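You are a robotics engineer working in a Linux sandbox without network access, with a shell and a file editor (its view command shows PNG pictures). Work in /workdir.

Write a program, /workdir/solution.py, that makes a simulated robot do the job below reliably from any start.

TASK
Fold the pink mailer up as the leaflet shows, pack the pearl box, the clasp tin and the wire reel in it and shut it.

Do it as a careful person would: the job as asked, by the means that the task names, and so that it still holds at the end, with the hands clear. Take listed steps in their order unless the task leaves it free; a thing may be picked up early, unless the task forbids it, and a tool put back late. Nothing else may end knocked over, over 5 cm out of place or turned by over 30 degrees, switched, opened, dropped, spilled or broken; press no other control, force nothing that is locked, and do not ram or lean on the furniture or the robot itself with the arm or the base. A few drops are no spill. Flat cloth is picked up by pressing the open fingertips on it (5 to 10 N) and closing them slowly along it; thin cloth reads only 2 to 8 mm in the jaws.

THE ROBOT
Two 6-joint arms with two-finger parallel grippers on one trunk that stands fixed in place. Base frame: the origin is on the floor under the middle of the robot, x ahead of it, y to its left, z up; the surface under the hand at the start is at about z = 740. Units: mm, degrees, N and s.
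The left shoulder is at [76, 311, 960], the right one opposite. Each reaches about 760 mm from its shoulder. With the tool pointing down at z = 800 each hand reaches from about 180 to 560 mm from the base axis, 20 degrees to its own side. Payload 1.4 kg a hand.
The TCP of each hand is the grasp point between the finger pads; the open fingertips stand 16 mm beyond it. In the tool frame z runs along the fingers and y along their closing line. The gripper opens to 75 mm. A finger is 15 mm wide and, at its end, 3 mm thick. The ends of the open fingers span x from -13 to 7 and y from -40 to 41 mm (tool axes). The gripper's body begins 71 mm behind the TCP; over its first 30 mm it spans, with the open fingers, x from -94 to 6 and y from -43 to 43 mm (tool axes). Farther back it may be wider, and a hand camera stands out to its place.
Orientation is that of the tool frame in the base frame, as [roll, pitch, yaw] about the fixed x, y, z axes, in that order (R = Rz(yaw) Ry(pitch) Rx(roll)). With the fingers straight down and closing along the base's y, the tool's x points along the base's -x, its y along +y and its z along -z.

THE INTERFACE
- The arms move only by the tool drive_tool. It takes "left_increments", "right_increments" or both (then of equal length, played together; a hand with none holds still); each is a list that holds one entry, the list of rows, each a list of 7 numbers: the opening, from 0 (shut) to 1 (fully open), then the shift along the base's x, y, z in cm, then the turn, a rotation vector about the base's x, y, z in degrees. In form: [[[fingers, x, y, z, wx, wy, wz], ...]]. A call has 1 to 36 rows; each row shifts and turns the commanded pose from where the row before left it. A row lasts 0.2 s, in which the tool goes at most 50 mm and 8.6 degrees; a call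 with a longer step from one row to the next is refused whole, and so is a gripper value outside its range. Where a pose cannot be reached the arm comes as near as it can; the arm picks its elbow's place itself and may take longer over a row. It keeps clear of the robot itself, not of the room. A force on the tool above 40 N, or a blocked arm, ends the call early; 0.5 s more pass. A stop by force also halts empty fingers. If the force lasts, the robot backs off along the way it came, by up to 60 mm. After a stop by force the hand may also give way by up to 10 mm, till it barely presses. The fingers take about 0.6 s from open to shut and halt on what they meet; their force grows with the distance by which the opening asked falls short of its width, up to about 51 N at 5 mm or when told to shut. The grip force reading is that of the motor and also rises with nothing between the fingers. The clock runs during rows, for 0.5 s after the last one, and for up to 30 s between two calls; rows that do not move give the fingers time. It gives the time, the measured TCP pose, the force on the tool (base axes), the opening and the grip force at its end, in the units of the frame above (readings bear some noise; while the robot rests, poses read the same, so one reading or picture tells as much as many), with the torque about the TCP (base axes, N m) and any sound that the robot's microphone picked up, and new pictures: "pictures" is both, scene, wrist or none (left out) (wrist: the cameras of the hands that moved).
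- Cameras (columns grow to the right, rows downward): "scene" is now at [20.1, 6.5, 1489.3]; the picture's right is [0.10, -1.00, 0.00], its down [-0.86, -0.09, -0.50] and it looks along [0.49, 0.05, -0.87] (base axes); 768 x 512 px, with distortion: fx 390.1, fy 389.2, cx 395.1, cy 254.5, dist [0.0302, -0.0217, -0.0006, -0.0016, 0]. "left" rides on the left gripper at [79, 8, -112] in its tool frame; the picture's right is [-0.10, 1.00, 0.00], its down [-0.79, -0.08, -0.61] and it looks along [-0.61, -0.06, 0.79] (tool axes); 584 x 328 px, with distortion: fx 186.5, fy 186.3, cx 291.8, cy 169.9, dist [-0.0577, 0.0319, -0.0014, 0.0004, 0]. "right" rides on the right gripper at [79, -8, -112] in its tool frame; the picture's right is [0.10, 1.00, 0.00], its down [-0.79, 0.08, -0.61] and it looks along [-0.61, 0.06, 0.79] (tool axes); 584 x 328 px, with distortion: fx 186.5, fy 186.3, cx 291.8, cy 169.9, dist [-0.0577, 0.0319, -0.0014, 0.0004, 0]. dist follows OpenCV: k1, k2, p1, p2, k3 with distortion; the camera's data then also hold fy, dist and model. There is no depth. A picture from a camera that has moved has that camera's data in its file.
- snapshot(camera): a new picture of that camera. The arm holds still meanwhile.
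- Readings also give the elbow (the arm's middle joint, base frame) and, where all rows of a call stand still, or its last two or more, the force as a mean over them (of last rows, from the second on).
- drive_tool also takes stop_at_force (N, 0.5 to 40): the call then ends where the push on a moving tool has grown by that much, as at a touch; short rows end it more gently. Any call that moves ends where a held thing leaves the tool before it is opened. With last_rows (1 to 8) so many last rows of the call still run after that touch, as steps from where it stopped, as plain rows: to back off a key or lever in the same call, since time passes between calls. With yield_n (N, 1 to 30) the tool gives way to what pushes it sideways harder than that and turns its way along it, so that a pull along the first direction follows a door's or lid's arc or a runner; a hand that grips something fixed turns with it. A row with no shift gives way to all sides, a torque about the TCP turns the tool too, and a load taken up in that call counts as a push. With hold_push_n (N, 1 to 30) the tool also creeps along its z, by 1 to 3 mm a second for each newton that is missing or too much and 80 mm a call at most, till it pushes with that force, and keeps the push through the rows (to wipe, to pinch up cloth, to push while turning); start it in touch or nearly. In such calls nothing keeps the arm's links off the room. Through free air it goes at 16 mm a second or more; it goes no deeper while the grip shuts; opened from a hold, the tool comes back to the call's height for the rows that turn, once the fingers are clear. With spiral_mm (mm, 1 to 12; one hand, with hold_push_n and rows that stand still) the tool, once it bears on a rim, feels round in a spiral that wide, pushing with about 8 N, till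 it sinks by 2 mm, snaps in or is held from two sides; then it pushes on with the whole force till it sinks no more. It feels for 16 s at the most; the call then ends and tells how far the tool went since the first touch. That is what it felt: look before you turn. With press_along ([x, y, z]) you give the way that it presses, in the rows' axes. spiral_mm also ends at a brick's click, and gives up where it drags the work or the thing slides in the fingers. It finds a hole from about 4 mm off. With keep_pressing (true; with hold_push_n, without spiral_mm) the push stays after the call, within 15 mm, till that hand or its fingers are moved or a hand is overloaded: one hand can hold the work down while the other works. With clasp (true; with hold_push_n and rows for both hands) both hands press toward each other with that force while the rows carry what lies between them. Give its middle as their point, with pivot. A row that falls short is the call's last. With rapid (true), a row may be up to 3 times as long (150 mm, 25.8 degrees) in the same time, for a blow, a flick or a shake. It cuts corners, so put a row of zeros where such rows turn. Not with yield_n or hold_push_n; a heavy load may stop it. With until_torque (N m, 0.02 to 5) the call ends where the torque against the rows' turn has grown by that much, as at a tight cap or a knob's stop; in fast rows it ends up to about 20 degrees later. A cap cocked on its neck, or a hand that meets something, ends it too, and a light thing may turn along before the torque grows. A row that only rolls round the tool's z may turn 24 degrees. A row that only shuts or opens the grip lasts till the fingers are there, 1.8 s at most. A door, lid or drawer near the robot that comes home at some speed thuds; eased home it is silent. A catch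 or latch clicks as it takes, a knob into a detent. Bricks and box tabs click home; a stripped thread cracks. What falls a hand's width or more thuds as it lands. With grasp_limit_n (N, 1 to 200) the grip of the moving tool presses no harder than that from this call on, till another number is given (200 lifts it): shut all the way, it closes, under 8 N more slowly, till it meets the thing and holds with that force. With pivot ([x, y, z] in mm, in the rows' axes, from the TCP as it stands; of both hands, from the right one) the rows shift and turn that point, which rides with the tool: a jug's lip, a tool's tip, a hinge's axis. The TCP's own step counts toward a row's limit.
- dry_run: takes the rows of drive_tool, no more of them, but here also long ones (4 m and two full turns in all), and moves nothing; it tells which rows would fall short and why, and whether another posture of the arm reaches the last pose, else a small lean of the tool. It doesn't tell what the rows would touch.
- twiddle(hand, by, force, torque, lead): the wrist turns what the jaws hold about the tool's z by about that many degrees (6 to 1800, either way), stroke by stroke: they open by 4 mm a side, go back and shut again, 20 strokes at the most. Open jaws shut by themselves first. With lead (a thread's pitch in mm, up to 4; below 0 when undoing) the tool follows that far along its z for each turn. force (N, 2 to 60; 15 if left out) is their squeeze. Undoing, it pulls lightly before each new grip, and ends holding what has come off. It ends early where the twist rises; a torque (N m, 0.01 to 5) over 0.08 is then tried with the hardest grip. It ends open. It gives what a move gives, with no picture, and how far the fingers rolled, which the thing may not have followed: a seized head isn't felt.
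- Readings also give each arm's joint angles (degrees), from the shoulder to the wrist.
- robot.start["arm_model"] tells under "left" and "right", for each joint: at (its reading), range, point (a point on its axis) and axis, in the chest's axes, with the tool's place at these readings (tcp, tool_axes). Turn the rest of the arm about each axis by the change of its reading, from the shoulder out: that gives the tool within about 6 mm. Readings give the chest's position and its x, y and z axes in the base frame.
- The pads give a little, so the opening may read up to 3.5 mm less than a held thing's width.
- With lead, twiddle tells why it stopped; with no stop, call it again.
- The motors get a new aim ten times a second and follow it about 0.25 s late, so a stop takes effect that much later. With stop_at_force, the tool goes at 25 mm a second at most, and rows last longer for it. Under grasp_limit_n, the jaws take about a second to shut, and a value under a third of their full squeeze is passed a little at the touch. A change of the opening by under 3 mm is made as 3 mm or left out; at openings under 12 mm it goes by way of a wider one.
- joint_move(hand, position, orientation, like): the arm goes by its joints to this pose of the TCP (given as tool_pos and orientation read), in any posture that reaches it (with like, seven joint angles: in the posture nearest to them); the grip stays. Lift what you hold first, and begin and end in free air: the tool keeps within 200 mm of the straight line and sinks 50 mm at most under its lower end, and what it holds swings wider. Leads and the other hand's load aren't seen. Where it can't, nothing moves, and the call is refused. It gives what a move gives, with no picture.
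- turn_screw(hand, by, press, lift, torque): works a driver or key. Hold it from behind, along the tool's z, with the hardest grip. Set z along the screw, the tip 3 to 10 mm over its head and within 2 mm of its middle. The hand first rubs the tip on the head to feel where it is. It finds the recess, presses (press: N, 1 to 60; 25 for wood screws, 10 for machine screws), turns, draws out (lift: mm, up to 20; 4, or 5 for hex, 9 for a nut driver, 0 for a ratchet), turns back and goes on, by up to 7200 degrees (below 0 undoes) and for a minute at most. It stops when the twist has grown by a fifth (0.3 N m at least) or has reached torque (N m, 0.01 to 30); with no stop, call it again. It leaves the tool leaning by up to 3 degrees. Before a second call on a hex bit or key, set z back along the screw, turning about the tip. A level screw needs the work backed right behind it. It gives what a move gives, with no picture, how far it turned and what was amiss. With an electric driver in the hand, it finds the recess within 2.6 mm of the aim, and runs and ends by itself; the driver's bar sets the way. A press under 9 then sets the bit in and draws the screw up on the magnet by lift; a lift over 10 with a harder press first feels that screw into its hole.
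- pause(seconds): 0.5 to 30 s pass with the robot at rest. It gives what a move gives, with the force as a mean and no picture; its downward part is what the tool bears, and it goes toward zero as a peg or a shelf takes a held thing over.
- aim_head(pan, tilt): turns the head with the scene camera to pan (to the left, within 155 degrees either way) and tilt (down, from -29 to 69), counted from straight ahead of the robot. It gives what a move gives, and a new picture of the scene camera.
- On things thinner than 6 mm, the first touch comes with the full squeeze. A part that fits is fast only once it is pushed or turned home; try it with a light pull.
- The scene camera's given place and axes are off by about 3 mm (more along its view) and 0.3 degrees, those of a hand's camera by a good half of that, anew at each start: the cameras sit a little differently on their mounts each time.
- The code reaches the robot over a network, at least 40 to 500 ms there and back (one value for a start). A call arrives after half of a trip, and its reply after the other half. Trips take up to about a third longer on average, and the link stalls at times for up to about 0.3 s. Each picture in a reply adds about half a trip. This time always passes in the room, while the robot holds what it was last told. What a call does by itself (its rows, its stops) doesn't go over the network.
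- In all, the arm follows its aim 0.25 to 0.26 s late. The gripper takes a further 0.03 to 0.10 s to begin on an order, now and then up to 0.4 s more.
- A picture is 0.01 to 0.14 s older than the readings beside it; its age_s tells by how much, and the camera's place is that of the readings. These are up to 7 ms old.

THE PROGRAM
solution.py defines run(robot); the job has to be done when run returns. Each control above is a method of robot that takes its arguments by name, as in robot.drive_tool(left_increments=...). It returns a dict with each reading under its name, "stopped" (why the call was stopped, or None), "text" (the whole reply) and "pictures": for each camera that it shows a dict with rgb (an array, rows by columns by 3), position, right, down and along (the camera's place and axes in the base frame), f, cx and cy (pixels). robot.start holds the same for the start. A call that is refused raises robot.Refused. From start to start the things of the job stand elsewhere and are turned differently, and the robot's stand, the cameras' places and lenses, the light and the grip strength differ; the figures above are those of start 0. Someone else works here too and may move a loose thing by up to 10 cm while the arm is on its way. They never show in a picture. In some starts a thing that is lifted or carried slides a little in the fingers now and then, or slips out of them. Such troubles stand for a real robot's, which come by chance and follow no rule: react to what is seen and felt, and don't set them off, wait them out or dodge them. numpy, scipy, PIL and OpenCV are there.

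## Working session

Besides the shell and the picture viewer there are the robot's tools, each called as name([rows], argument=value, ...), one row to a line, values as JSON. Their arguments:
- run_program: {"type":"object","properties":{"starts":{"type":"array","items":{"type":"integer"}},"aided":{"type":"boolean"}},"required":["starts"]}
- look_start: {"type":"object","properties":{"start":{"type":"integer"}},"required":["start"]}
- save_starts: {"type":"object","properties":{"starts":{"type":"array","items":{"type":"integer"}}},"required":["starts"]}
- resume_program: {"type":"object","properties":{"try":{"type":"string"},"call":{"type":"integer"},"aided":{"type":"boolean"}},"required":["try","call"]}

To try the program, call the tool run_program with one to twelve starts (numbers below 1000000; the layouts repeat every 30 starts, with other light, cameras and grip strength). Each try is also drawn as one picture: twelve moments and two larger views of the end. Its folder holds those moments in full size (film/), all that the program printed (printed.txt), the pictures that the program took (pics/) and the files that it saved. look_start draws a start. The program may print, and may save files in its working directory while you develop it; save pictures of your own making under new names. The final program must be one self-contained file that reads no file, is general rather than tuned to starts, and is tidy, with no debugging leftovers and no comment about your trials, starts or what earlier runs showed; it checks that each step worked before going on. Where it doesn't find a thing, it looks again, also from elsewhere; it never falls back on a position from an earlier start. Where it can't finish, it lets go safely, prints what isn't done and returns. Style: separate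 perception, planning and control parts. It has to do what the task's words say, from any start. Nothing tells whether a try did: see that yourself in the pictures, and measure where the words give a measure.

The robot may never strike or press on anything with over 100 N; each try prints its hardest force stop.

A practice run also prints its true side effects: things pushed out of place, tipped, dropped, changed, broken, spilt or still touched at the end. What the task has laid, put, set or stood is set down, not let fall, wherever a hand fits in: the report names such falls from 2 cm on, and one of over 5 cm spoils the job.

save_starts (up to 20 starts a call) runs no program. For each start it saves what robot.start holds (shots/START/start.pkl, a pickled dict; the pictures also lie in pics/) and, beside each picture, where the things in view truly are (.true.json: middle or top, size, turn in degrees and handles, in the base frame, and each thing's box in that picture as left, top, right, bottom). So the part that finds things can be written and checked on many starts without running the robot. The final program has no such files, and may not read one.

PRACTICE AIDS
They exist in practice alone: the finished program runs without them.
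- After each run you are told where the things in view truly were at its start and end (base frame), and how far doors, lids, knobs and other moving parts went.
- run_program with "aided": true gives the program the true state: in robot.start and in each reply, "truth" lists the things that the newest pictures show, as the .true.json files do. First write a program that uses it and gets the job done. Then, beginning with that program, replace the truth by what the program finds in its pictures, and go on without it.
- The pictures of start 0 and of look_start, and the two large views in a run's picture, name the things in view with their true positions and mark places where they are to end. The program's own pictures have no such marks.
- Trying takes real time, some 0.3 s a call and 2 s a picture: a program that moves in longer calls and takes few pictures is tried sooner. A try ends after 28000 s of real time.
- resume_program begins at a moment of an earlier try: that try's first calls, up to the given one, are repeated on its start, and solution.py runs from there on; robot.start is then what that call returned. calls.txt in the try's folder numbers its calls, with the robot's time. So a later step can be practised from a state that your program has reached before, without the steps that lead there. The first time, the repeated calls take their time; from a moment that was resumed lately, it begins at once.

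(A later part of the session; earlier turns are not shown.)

```bash
cd /workdir; wc -l src/*.py; cat src/g_job.py
```

```text
   113 src/a_geom.py
   126 src/b_arm.py
   119 src/c_mailer.py
    85 src/d2_calibration.py
    78 src/d3_eyes.py
   294 src/d_perception.py
   543 src/e_planning.py
   264 src/f_control.py
   628 src/g_job.py
  2250 total
# ======================================================================================
# The job
# ======================================================================================

class Job:
    """The steps of the job. Each is checked with the cameras and repeated if it has not worked."""

    def __init__(self, robot):
        self.robot = robot
        self.motion = Motion(robot)
        self.hands = Hands(self.motion)
        self.eyes = Eyes(robot, self.motion.hands)
        self.packers = {}

    def steps(self):
        return [("finding the mailer and the three things", self.survey),
                ("clearing the space for the blank", self.clear_space),
                ("laying the blank square", self.lay_square),
                ("lifting the flaps off the table", self.lift_flaps),
                ("folding the back wall up", self.fold_back_wall),
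                ("folding the front wall up", self.fold_front_wall),
                ("folding the four ears in", self.fold_ears),
                ("rolling and locking the left side wall", lambda: self.lock_side(LEFT)),
                ("rolling and locking the right side wall", lambda: self.lock_side(RIGHT)),
                ("packing the three things", self.pack),
                ("shutting the lid", self.shut)]

    # ---- Looking and checking -------------------------------------------------------

    @property
    def mailer(self):
        return self.eyes.mailer

    @property
    def angles(self):
        return self.eyes.mailer.angles

    def look(self, expected=None, cameras=SIDES):
        self.eyes.look(expected, cameras)
        self.hands.frame = self.mailer.frame

    def confirm(self):
        """With a hand about to touch the mailer: makes sure that it has not been moved meanwhile."""
        if self.eyes.mailer_has_moved():
            raise Setback("the mailer has been moved")

    def attempt(self, action, expected, cameras=SIDES):
        """Tries an action, and looks at the creases that it should have changed."""
        try:
            action()
        except Setback:
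            self.hands.withdraw()
        self.look(expected, cameras)

    def work(self, action, expected, done, trouble, well=lambda: True, cameras=SIDES, tries=3):
        """Repeats an action till it is well done."""
        for _ in range(tries):
            self.attempt(action, expected, cameras)
            if done() and well():
                return
        if not done():
            raise Failure(trouble)

    def unchanged(self, *creases):
        return {name: self.angles[name] for name in creases}

    def survey(self):
        self.eyes.turn_head()
        for place in (clear_of_table, gate, clear_of_table):
            self.hands.rest(place)
            if self.eyes.survey():
                break
        else:
            raise Failure("the flat mailer is not to be seen")
        self.calibrate(FIRST_VIEWS)
        self.find(self.eyes.items)

    def calibrate(self, views):
        """Shows the blank to the hand cameras from several sides, to learn how the arms truly stand."""
        for _ in range(3):
            sightings = []
            for view in views:
                with suppress(Setback):
                    self.motion.travel({side: viewpoint(side, view) for side in SIDES}, rest=2, pictures="wrist")
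                    sightings += [self.eyes.mailer_sight(side, self.motion.reply) for side in SIDES]
            self.hands.rest(clear_of_table)
            before = self.mailer.frame
            self.look()
            if apart(before, self.mailer.frame) < 3:
                self.eyes.calibrate([self.eyes.mailer_sight(Eyes.SCENE)] + sightings)
                self.hands.frame = self.mailer.frame
                return
        raise Failure("the blank does not lie still")

    def find(self, items):
        """Looks for the items with one camera after another, and from other places, till all are seen."""
        for place, pan in ((clear_of_table, 0), (gate, 0), (clear_of_table, 25), (gate, -25)):
            self.hands.rest(place)
            if pan:
                self.eyes.turn_head(pan)
            for camera in (Eyes.SCENE,) + SIDES:
                items = items and self.eyes.spot(camera, items)
            if pan:
                self.eyes.turn_head()
            if not items:
                return
        raise Failure("not to be seen: " + ", ".join(item.name for item in items))

    # ---- Moving the items -----------------------------------------------------------

    def pick(self, side, item, planner):
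        """Takes an item off the table, after one more look at it from just above."""
        grasp = planner(self.motion[side].model, item)
        if grasp is None:
            raise Setback("the item is out of reach")
        self.motion.travel({side: Goal(grasp.pose, OPEN_GAP).shifted(z=70)})
        before = item.pose
        if self.eyes.spot(side, [item]) or np.linalg.norm(item.pose.p - before.p) > 15:
            raise Setback("the item has been moved")
        goal = Goal(grasp.pose.shifted(item.pose.p - before.p), OPEN_GAP)
        self.motion.move({side: [goal.shifted(z=22)]})
        self.motion.land(side, goal)
        self.motion.set_gap({side: 0}, limit=30)
        self.motion.move({side: [goal.opened(0).shifted(z=45)]})
        self.check_grip(side, item)

    def holds(self, side, item):
        return abs(self.motion[side].gap - item.width + 2) < 6

    def check_grip(self, side, item):
        if not self.holds(side, item):
            raise Setback("the item is not in the jaws")

    def set_down(self, side, item, spot):
        """Sets the held item on the table, pointing away from the arm's foot."""
        hand = self.motion[side]
        heading = heading_from(hand.model, spot)
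        elevation = np.degrees(np.arcsin(-hand.goal.pose.R[2, 2]))
        goal = Goal(around_item(spot, pointing(heading, elevation), TABLE_Z))
        self.motion.travel({side: goal.shifted(z=45)})
        self.check_grip(side, item)
        self.motion.move({side: [goal.shifted(z=16)]})
        self.motion.land(side, goal.shifted(z=1))
        self.motion.set_gap({side: OPEN_GAP})
        self.motion.move({side: [goal.opened(OPEN_GAP).shifted(z=70)]})
        item.pose = on_table(*spot[:2], heading)

    def break_off(self, side, item):
        """After a setback with an item: puts it back if it is still held, and looks for it."""
        with suppress(Setback):
            self.motion.move({side: [Goal(self.motion[side].tip, self.motion[side].goal.gap).shifted(z=50)]})
            if self.holds(side, item):
                self.set_down(side, item, item.pose.p)
        self.find([item])

    def park(self, item, area):
        """Sees to it that an item lies outside the area, and so that it can be taken for packing."""
        side = self.packers[item.name]
        model, others = self.motion[side].model, [other for other in self.eyes.items if other is not item]
        for _ in range(6):
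            grasp = plan_packing_grasp(model, item)
            if room_from(area, item.pose.p) > 35 and grasp and grasp.cost < 25:
                return
            spot = plan_parking(model, item, others, area, self.eyes.table)
            if spot is None:
                break
            try:
                self.pick(side, item, plan_grasp)
                self.set_down(side, item, spot)
                self.find([item])
            except Setback:
                self.break_off(side, item)
        raise Failure(f"the {item.name} cannot be moved out of the way")

    def clear_space(self):
        self.packers = packing_hands(self.eyes.items)
        for item in self.eyes.items:
            self.park(item, working_area(self.mailer, self.eyes.table))

    def is_packed(self, item):
        x, y, _ = self.mailer.frame.inverse().apply(item.pose.p)
        return abs(x) < HALF_WIDTH - 15 and abs(y) < HALF_DEPTH - 10

    def put_in(self, side, item):
        way = packing_way(side, item)
        self.hands.travel({side: way[0]})
        self.check_grip(side, item)
        self.confirm()
        self.hands.move(side, way[1:-1], speed=90)
        self.motion.land(side, way[-1].seen_from(self.mailer.frame))
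        self.check_grip(side, item)
        gap = self.motion[side].gap + 9
        self.motion.set_gap({side: gap})
        item.pose = on_table(*self.mailer.frame.apply(way[-1].pose.p)[:2], yaw_of(self.mailer.frame) + 90)
        self.hands.move(side, [goal.opened(gap) for goal in way[-3:0:-1]])
        self.hands.rest(gate)
        self.eyes.spot(Eyes.SCENE, [item])

    def pack(self):
        for item in self.eyes.items:
            side = self.packers[item.name]
            for _ in range(6):
                if self.is_packed(item):
                    break
                try:
                    if plan_packing_grasp(self.motion[side].model, item) is None:
                        self.park(item, working_area(self.mailer, self.eyes.table))
                    self.pick(side, item, plan_packing_grasp)
                    self.put_in(side, item)
                except Setback:
                    self.break_off(side, item)
                    self.hands.rest(gate)
                    self.look()
            if not self.is_packed(item):
                raise Failure(f"the {item.name} is not in the box")

    # ---- Moving the mailer ----------------------------------------------------------

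    def slide(self, place, tolerance=12):
        """Drags the mailer by two flat panels till it lies at the place."""
        models = {side: self.motion[side].model for side in SIDES}
        for _ in range(12):
            target = short_of_leaflet(self.mailer, place, self.eyes.table)
            if apart(self.mailer.frame, target) < tolerance:
                return
            tracks = plan_slide(models, self.mailer, target, self.eyes.table)
            if tracks is None:
                break
            try:
                self.drag(tracks)
            except Setback:
                self.hands.withdraw()
            self.hands.rest(clear_of_table)
            self.look()
        raise Failure("the mailer cannot be slid into place")

    def drag(self, tracks):
        starts = {side: Goal(poses[0]) for side, poses in tracks.items()}
        self.motion.travel({side: start.shifted(z=70) for side, start in starts.items()})
        self.confirm()
        self.motion.move({side: [start.shifted(z=6)] for side, start in starts.items()})
        self.motion.settle(*SIDES, tolerance=2)
        self.motion.move({side: dragging(poses) for side, poses in tracks.items()}, speed=70, keep_trim=True)
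        ends = {side: Goal(Pose(self.motion[side].tip.p, start.pose.R)) for side, start in starts.items()}
        self.motion.move({side: [end.pushing(-5 * EZ), end.shifted(z=5), end.shifted(z=70)]
                          for side, end in ends.items()}, speed=80)

    def bring_to(self, place, tolerance=16):
        """Brings the mailer back to a place, by its front wall if that stands."""
        if self.angles["front wall"] < 70:
            self.slide(place, tolerance)
        elif apart(self.mailer.frame, place) > tolerance:
            self.take_front_wall(LEFT if self.mailer.frame.p[1] > place.p[1] else RIGHT, place)
            self.hands.let_go()
            self.hands.rest(gate)
            self.look()

    def lay_square(self):
        self.slide(square_place(self.eyes.table))
        self.calibrate(CLOSE_VIEWS)

    def hold_down(self, hold):
        self.hands.travel({hold.side: hold.way[0]})
        self.confirm()
        self.hands.press_down(hold)

    def finish(self, side):
        """Takes the working hand away, and then the holding one."""
        self.hands.rest(gate, [side])
        self.hands.let_go()
        self.hands.rest(gate)

    # ---- Folding --------------------------------------------------------------------

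    def lift_flaps(self):
        self.lift_flap(FRONT_PINCH, square_place(self.eyes.table), 18, 23)
        for pinch in HEM_PINCHES:
            self.lift_flap(pinch, square_place(self.eyes.table), 30)

    def lift_flap(self, pinch, place, tolerance, enough=16):
        def action():
            self.slide(place, tolerance)
            self.pinch_up(pinch)

        self.work(action, {pinch.name: enough + 2}, lambda: self.angles[pinch.name] > 12, f"the {pinch.name} stays flat",
                  lambda: self.angles[pinch.name] > enough, cameras=[pinch.side], tries=5)

    def pinch_up(self, pinch):
        side, hand = pinch.side, self.motion[pinch.side]
        self.hands.rest(clear_of_table, [OTHER[side]])
        self.hands.travel({side: pinch.start().shifted(z=60)})
        self.confirm()
        landed = self.seat_pinch(pinch)
        width = hand.gap + 2
        with suppress(Setback):
            self.hands.move(side, [pinch.swung(landed, angle, width) for angle in pinch.SWING],
                            keep_trim=True, speed=32, rest=13)
        self.hands.move(side, pinch.release(landed, width, min(FULL_GAP, hand.gap + 12)), keep_trim=True, speed=80)

    def seat_pinch(self, pinch):
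        """Shuts the jaws on the flap's edge; their gap shows if the inner one is behind the crease."""
        side, hand = pinch.side, self.motion[pinch.side]
        length = pinch.panel.length * cos(self.angles[pinch.name])
        inward = 0.7 * (pinch.panel.length - length)
        for tries_left in (2, 1, 0):
            start = pinch.start(inward)
            self.hands.move(side, [start.shifted(z=10)])
            self.motion.settle(side)
            self.hands.bear_on(side, pinch.landed(start))
            landed = self.hands.tip(side)
            shut = pinch.swung(landed, 0, pinch.span, share=0.8)
            self.hands.move(side, [replace(shut, gap=pinch.gap), shut], keep_trim=True, rest=5, grasp_limit_n=pinch.SQUEEZE)
            behind = hand.gap + 1.5 - length
            if not (-4 < behind < 2.5 and tries_left):
                return landed
            self.hands.move(side, [Goal(landed, pinch.gap)], keep_trim=True, rest=3)
            inward += min(4, pinch.BEHIND - behind)

    def fold_back_wall(self):
        self.work(self.lift_back_wall, {"back wall": 52, "lid": 3, "right lid wing": 0},
                  lambda: self.angles["back wall"] > 38, "the back wall does not rise")
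        expected = {"back wall": 86, "lid": 0, "left back ear": -9, "right back ear": -9}
        self.work(self.tip_back_wall, {**expected, **self.unchanged("right lid wing", "front wall")},
                  lambda: self.angles["back wall"] > 76, "the back wall does not stay up",
                  lambda: self.angles["back wall"] > 83)

    def lift_back_wall(self, top=102):
        """Raises the back wall by the lid's wing, far enough for a finger to get behind it."""
< truncated lines 340-366 >
...((rest, 106), (115, top)):
            self.hands.move(RIGHT, [behind_back_wall(angle, rest) for angle in np.linspace(first, last, 5)], speed=60)
            self.motion.settle(RIGHT, tolerance=2)
        self.motion.wait(8)
        self.hands.move(RIGHT, [behind_back_wall(angle, 88) for angle in (135, 120, 105, 90)]
                        + way_behind_back_wall(86)[::-1], speed=80)
        self.finish(RIGHT)

    def fold_front_wall(self):
        self.work(self.lift_front_wall, {"front wall": 42, **self.unchanged("back wall", "lid")},
                  lambda: self.angles["front wall"] > 30, "the front wall does not rise", tries=4)
        expected = {"front wall": 86, "left front ear": -14, "right front ear": -14}
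        self.work(self.tip_front_wall, {**expected, **self.unchanged("back wall", "lid")},
                  lambda: self.angles["front wall"] > 72, "the front wall does not stay up",
                  lambda: self.angles["front wall"] > 84)

    def lift_front_wall(self, top=72):
        """Raises the front wall by its edge, far enough for a fingertip to get under it."""
        self.bring_to(WORK_PLACE)
        self.hold_down(FRONT_HOLD)
        rest = self.angles["front wall"]
        start = on_front_edge(max(12, rest - 3), rest).shifted(y=-18)
        self.hands.approach(RIGHT, [start.shifted(z=70), start], 1.5)
        for angle in np.linspace(rest, top, 6):
            self.hands.push([on_front_edge(angle, rest)], speed=50, keep_trim=True)
            self.motion.settle(RIGHT, tolerance=3, tries=2, ignore=self.hands.frame.R @ vec(0, -cos(angle), sin(angle)))
        self.motion.wait(3)
        end = on_front_edge(top - 20, rest)
        self.hands.push([end, end.shifted(0, -22, -4), end.shifted(20, -25, 60)], speed=80)
        self.finish(RIGHT)

    def tip_front_wall(self, top=151):
        """Bends the front wall far inward, from where it springs back upright."""
        self.bring_to(WORK_PLACE)
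        self.hold_down(FRONT_HOLD)
        rest = self.angles["front wall"]
        arc = [under_front_wall(angle, rest) for angle in np.linspace(rest, top, 10)]
        start = arc[0].shifted(y=-26)
        self.hands.approach(RIGHT, [start.shifted(30, 5, 75), start.shifted(z=25), start])
        self.hands.push(arc, speed=60)
        self.motion.settle(RIGHT)
        self.motion.wait(6)
        end = under_front_wall(80, 90)
        self.hands.push([under_front_wall(angle, 88) for angle in (135, 120, 105, 90)]
                        + [end.shifted(y=-15), end.shifted(40, -15, 60)], speed=80)
        self.finish(RIGHT)

    def open_ears(self, side):
        return [end for end in (BACK, FRONT) if self.angles[f"{side} {end} ear"] < 72]

    def fold_ears(self):
        for side in SIDES:
            expected = {f"{side} {end} ear": 86 for end in (BACK, FRONT)}
            self.work(lambda: self.turn_ears_in(side), {**expected, **self.unchanged("back wall", "front wall", "lid")},
                      lambda: not self.open_ears(side), f"the {side} ears do not stay in")

    def turn_ears_in(self, side, top=152):
        self.bring_to(WORK_PLACE)
        self.hold_down(SIDE_HOLDS[OTHER[side]])
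        s = SIGN[side]
        for end in self.open_ears(side):
            wall = self.angles[end + " wall"]
            start = behind_ear(side, end, wall, min(self.angles[f"{side} {end} ear"] - 20, -30))
            done = behind_ear(side, end, wall, 70, 90)
            self.hands.approach(side, [start.shifted(s * 50, 0, 60), start.shifted(s * 25, 0, 8), start])
            self.hands.push([behind_ear(side, end, wall, angle) for angle in (0, 20, 45, 70, 90, 110, 130, 140, top)],
                            speed=60)
            self.motion.settle(side, ignore=EZ)
            self.motion.wait(4)
            self.hands.push([behind_ear(side, end, wall, angle, 90) for angle in (130, 110, 90)]
                            + [done, done.shifted(s * 70, -20, 50)], speed=80)
        self.finish(side)

    def side_stands(self, side):
        outer, top, inner = (self.angles[f"{side} {name}"] for name in HEM)
        return outer > 80 and outer + top + inner > 245

    def lock_side(self, side):
        hem = {name: angle for name, angle in locked_side(side).items() if "ear" not in name}
        expected = {**hem, "back wall": 90, "front wall": 90, **self.unchanged("lid", side + " lid wing")}
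        self.motion.clicks = 0
        for _ in range(4):
            self.attempt(lambda: self.roll_side(side), expected)
            if self.side_stands(side) and self.motion.clicks < TABS:
                self.attempt(lambda: self.press_side(side), expected)
            if self.side_stands(side) and self.motion.clicks >= TABS:
                self.eyes.mailer = self.mailer.folded(locked_side(side))
                return
        raise Failure(f"the {side} side wall does not lock")

    def roll_side(self, side):
        self.bring_to(WORK_PLACE)
        self.hold_down(SIDE_HOLDS[OTHER[side]])
        outer, top, inner = (self.angles[f"{side} {name}"] for name in HEM)
        if outer < 70 and not self.side_stands(OTHER[side]):
            for end in (BACK, FRONT):
                self.right_wall(side, end)
        if self.angles[side + " lid wing"] > 8:
            self.flatten_wing(side)
        way, goals = plan_roll(side, outer, top + inner)
        self.hands.approach(side, way, 1.2)
        self.hands.move(side, goals[:1], speed=40, keep_trim=True)
        self.hands.push(goals, speed=50)
        self.motion.settle(side)
        self.motion.wait(3)
        self.snap_tabs(side)
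        free = rolled(side, 30 if self.motion.clicks >= TABS else 60)
        self.hands.move(side, [free], rest=3, keep_trim=True)
        self.hands.move(side, [free.backed(75), free.backed(75).shifted(SIGN[side] * 30, 0, 25)])
        self.finish(side)

    def snap_tabs(self, side):
        """Pinches the wall flat, then drags its inner half down with a light grip till the tabs click."""
        shut = rolled(side, 0)
        for grip in (8, 12, 6):
            self.hands.move(side, [shut.opened(gap) for gap in (26, 21, 16, 0)],
                            speed=40, keep_trim=True, rest=5, grasp_limit_n=200)
            if self.motion[side].gap < 4 * CARD and self.motion.clicks < TABS:
                self.motion.set_gap({side: 0}, limit=grip)
                self.hands.move(side, [shut.pushing(24 * vec(0, sin(20), -cos(20)))], speed=40, keep_trim=True, rest=4)
                self.hands.move(side, [shut], speed=80, keep_trim=True)
            self.motion.set_gap({side: 30}, limit=200)
            if self.motion.clicks >= TABS:
                return
            self.motion.settle(side, tolerance=2)

    def press_side(self, side):
        """Pushes down on a wall that stands with its tabs at their slots."""
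        top = on_wall_top(side)
        way = [top.shifted(SIGN[side] * 60, -15, 40), top.shifted(z=8)]
        self.hands.approach(side, way, 1.2)
        self.hands.bear_on(side, on_wall_top(side, 10))
        self.motion.wait(1)
        self.hands.move(side, [top], speed=60, keep_trim=True)
        self.hands.move(side, way[::-1])
        self.hands.rest(gate)

    def right_wall(self, side, end):
        """Nudges a wall almost upright, so that its ear lies where the side wall will close over it."""
        s, start, done = SIGN[side], righting(side, end, 60), righting(side, end, 74)
        clear, top = {BACK: ((s * 65, -15, 10), 86), FRONT: ((s * 20, -10, 60), 88)}[end]
        self.hands.approach(side, [start.shifted(*clear), start], 3)
        self.hands.push([righting(side, end, angle) for angle in (70, top - 6)], speed=50)
        self.motion.settle(side)
        self.hands.move(side, [righting(side, end, top)], speed=20, keep_trim=True)
        self.motion.settle(side)
        self.hands.push([done, done.shifted(*clear)])
        self.hands.rest(gate, [side])

    def flatten_wing(self, side):
        """Bends a wing back out of the way of the hand that rolls the side wall."""
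        self.hands.travel({side: before_wing(side, 45).backed(50)})
        self.hands.move(side, [before_wing(side, angle) for angle in (45, 15, -18)], speed=60)
        self.motion.settle(side, tolerance=2)
        self.motion.wait(2)
        self.hands.move(side, [before_wing(side, 20), before_wing(side, 20).backed(70)])

    # ---- Shutting -------------------------------------------------------------------

    def shut(self):
        wings = [side + " lid wing" for side in SIDES]
        self.look(self.unchanged("lid", "tuck", *wings))
        self.work(self.curl_tuck, {"lid": -3, "tuck": 53}, lambda: self.angles["tuck"] > 42, "the tuck stays straight")
        self.work(self.lower_wings_in, {"lid": 32, "tuck": 64, **dict.fromkeys(wings, 87)},
                  lambda: lid_lean(self.mailer) > 26 and min(self.angles[name] for name in wings) > 76,
                  "the lid's wings do not stay inside")
        self.work(self.tuck_in, {"lid": 63, "tuck": 105},
                  lambda: lid_lean(self.mailer) > 52 and self.angles["tuck"] > 85, "the tuck does not go in")
        self.work(self.press_lid, {"lid": 90, "tuck": 88}, lambda: lid_lean(self.mailer) > 85, "the lid does not stay shut")
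        self.hands.rest(clear_of_table)

    def take_front_wall(self, side, place):
        """Takes the box by its front wall, slides it to the place and holds it there."""
        open_grip = front_wall_grip(side, 36)
        self.hands.travel({side: open_grip.backed(70)})
        self.confirm()
        self.hands.move(side, [open_grip])
        self.motion.settle(side)
        self.motion.set_gap({side: 0}, limit=200)
        hold = Hold(side, front_wall_grip(side).pushing(-9 * EZ), [open_grip.backed(70), open_grip])
        self.hands.hold, self.hands.frame = hold, place
        self.hands.move(side, [front_wall_grip(side)], speed=60)
        self.motion.settle(side)
        self.hands.move(side, [hold.goal], keep_trim=True)
        shift = place @ self.mailer.frame.inverse()
        for item in filter(self.is_packed, self.eyes.items):
            item.pose = shift @ item.pose
        self.eyes.mailer = self.mailer.placed(place)
        self.look()

    def curl_tuck(self, top=116, lean=-25):
        """Gives the tuck a set, with the lid leaning back so that it keeps none itself."""
        self.take_front_wall(LEFT, SHUTTING_PLACE)
        start = curling(lid_lean(self.mailer), self.angles["tuck"], 36)
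        self.hands.approach(RIGHT, [start.backed(80), start], 1.2)
        self.motion.set_gap({RIGHT: 0}, limit=200)
        self.hands.push([curling(lean * share, top * share, loaded=True) for share in np.linspace(0, 1, 8)[1:]], speed=70)
        self.motion.settle(RIGHT, tolerance=2)
        self.motion.wait(3)
        way_back = [curling(*stage) for stage in ((0.8 * lean, 0.8 * top), (-10, 72), (5, 62), (14, 56), (4, 47), (3, 50))]
        self.hands.push(way_back + [way_back[-1].opened(30), way_back[-1].opened(30).backed(85)], speed=70)
        self.finish(RIGHT)

    def lower_wings_in(self, low=36):
        """Both hands fold the wings in and lower the lid by them; then a fingertip takes it on down."""
        def both(wing, lean, **options):
            return {side: wing_grip(side, wing, lean, **options) for side in SIDES}

        def follow(stages, speed):
            self.hands.move_both({side: [stage[side] for stage in stages] for side in SIDES}, speed=speed)
            self.motion.settle(*SIDES, tolerance=1.5)

        lean = lid_lean(self.mailer)
        starts = {side: wing_grip(side, self.angles[side + " lid wing"], lean, 36) for side in SIDES}
        self.hands.travel({side: start.backed(70) for side, start in starts.items()})
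        self.confirm()
        follow([starts], 120)
        self.motion.set_gap(dict.fromkeys(SIDES, 0), limit=200)
        first = min(self.angles[side + " lid wing"] for side in SIDES)
        follow([both(wing, lean, down=1) for wing in np.linspace(first, 92, 7)[1:]], 70)
        follow([both(91, angle, down=1.5) for angle in np.linspace(lean, low, 4)[1:]], 50)
        self.hands.move(LEFT, [wing_grip(LEFT, 91, low, down=2.5)], keep_trim=True)
        self.leave_wing(RIGHT, low)
        self.look({"lid": 30, **self.unchanged("tuck"), "left lid wing": 90, "right lid wing": 87}, [RIGHT])
        ridge = on_ridge(lid_lean(self.mailer), self.angles["tuck"])
        self.hands.approach(RIGHT, [ridge.shifted(70, -10, 30), ridge.shifted(z=22), ridge.shifted(z=7)], 1.2)
        self.hands.move(RIGHT, [ridge.pushing(-3 * EZ)], speed=30, keep_trim=True)
        self.leave_wing(LEFT, low)
        self.hands.move(RIGHT, [on_ridge(angle, 60, 3) for angle in (40, 50, 59)], speed=30, keep_trim=True, rest=15)
        self.hands.move(RIGHT, [on_ridge(57, 60), on_ridge(50, 56).shifted(z=4), on_ridge(38, 56).shifted(z=25)], speed=25)
        self.hands.rest(gate)

    def leave_wing(self, side, lean):
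        slack = wing_grip(side, 90, lean)
        self.hands.move(side, [slack, slack.opened(12)], rest=2, keep_trim=True)
        out = slack.opened(12).backed(28)
        self.hands.move(side, [out, out.shifted(SIGN[side] * 45, 0, 25)], speed=60)
        self.hands.rest(gate, [side])

    def tuck_in(self):
        lean, tuck = lid_lean(self.mailer), self.angles["tuck"]
        start = astride_ridge(lean, tuck, wide=True)
        self.hands.travel({RIGHT: start.shifted(70, -10, 40)})
        self.confirm()
        self.hands.move(RIGHT, [start.shifted(z=35), start.shifted(z=8)])
        self.motion.settle(RIGHT)
        for stage in tucking(lean, tuck):
            self.hands.move(RIGHT, [stage], speed=30, keep_trim=True, grasp_limit_n=200)
        self.motion.settle(RIGHT, tolerance=2, tries=2, ignore=self.hands.frame.R[:, 1])
        self.hands.move(RIGHT, [off_tuck(70, 4.5)], speed=40, keep_trim=True, rest=12)
        self.hands.move(RIGHT, [off_tuck(62), off_tuck(62).shifted(z=70)], speed=50)
        self.hands.rest(gate)

    def press_lid(self):
        start = on_lid(lid_lean(self.mailer))
        self.hands.approach(RIGHT, [start.shifted(60, -10, 45), start.shifted(z=35), start.shifted(z=8)])
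        self.hands.move(RIGHT, [on_lid(*stage) for stage in ((max(lid_lean(self.mailer), 72), 2), (82, 3), (92, 6), (92, 12))],
                        speed=30, keep_trim=True, rest=20)
        self.hands.move(RIGHT, [on_lid(92), on_lid(90).shifted(z=50)], speed=30)
        self.hands.rest(gate)


def run(robot):
    job = Job(robot)
    steps = job.steps()
    for index, (_, step) in enumerate(steps):
        try:
            step()
        except (Failure, Setback, robot.Refused) as trouble:
            with suppress(robot.Refused):
                job.hands.withdraw()
            print(f"Stopped: {trouble}. Not done: " + "; ".join(name for name, _ in steps[index:]) + ".")
            return
    print("The mailer is folded, packed and shut.")
```

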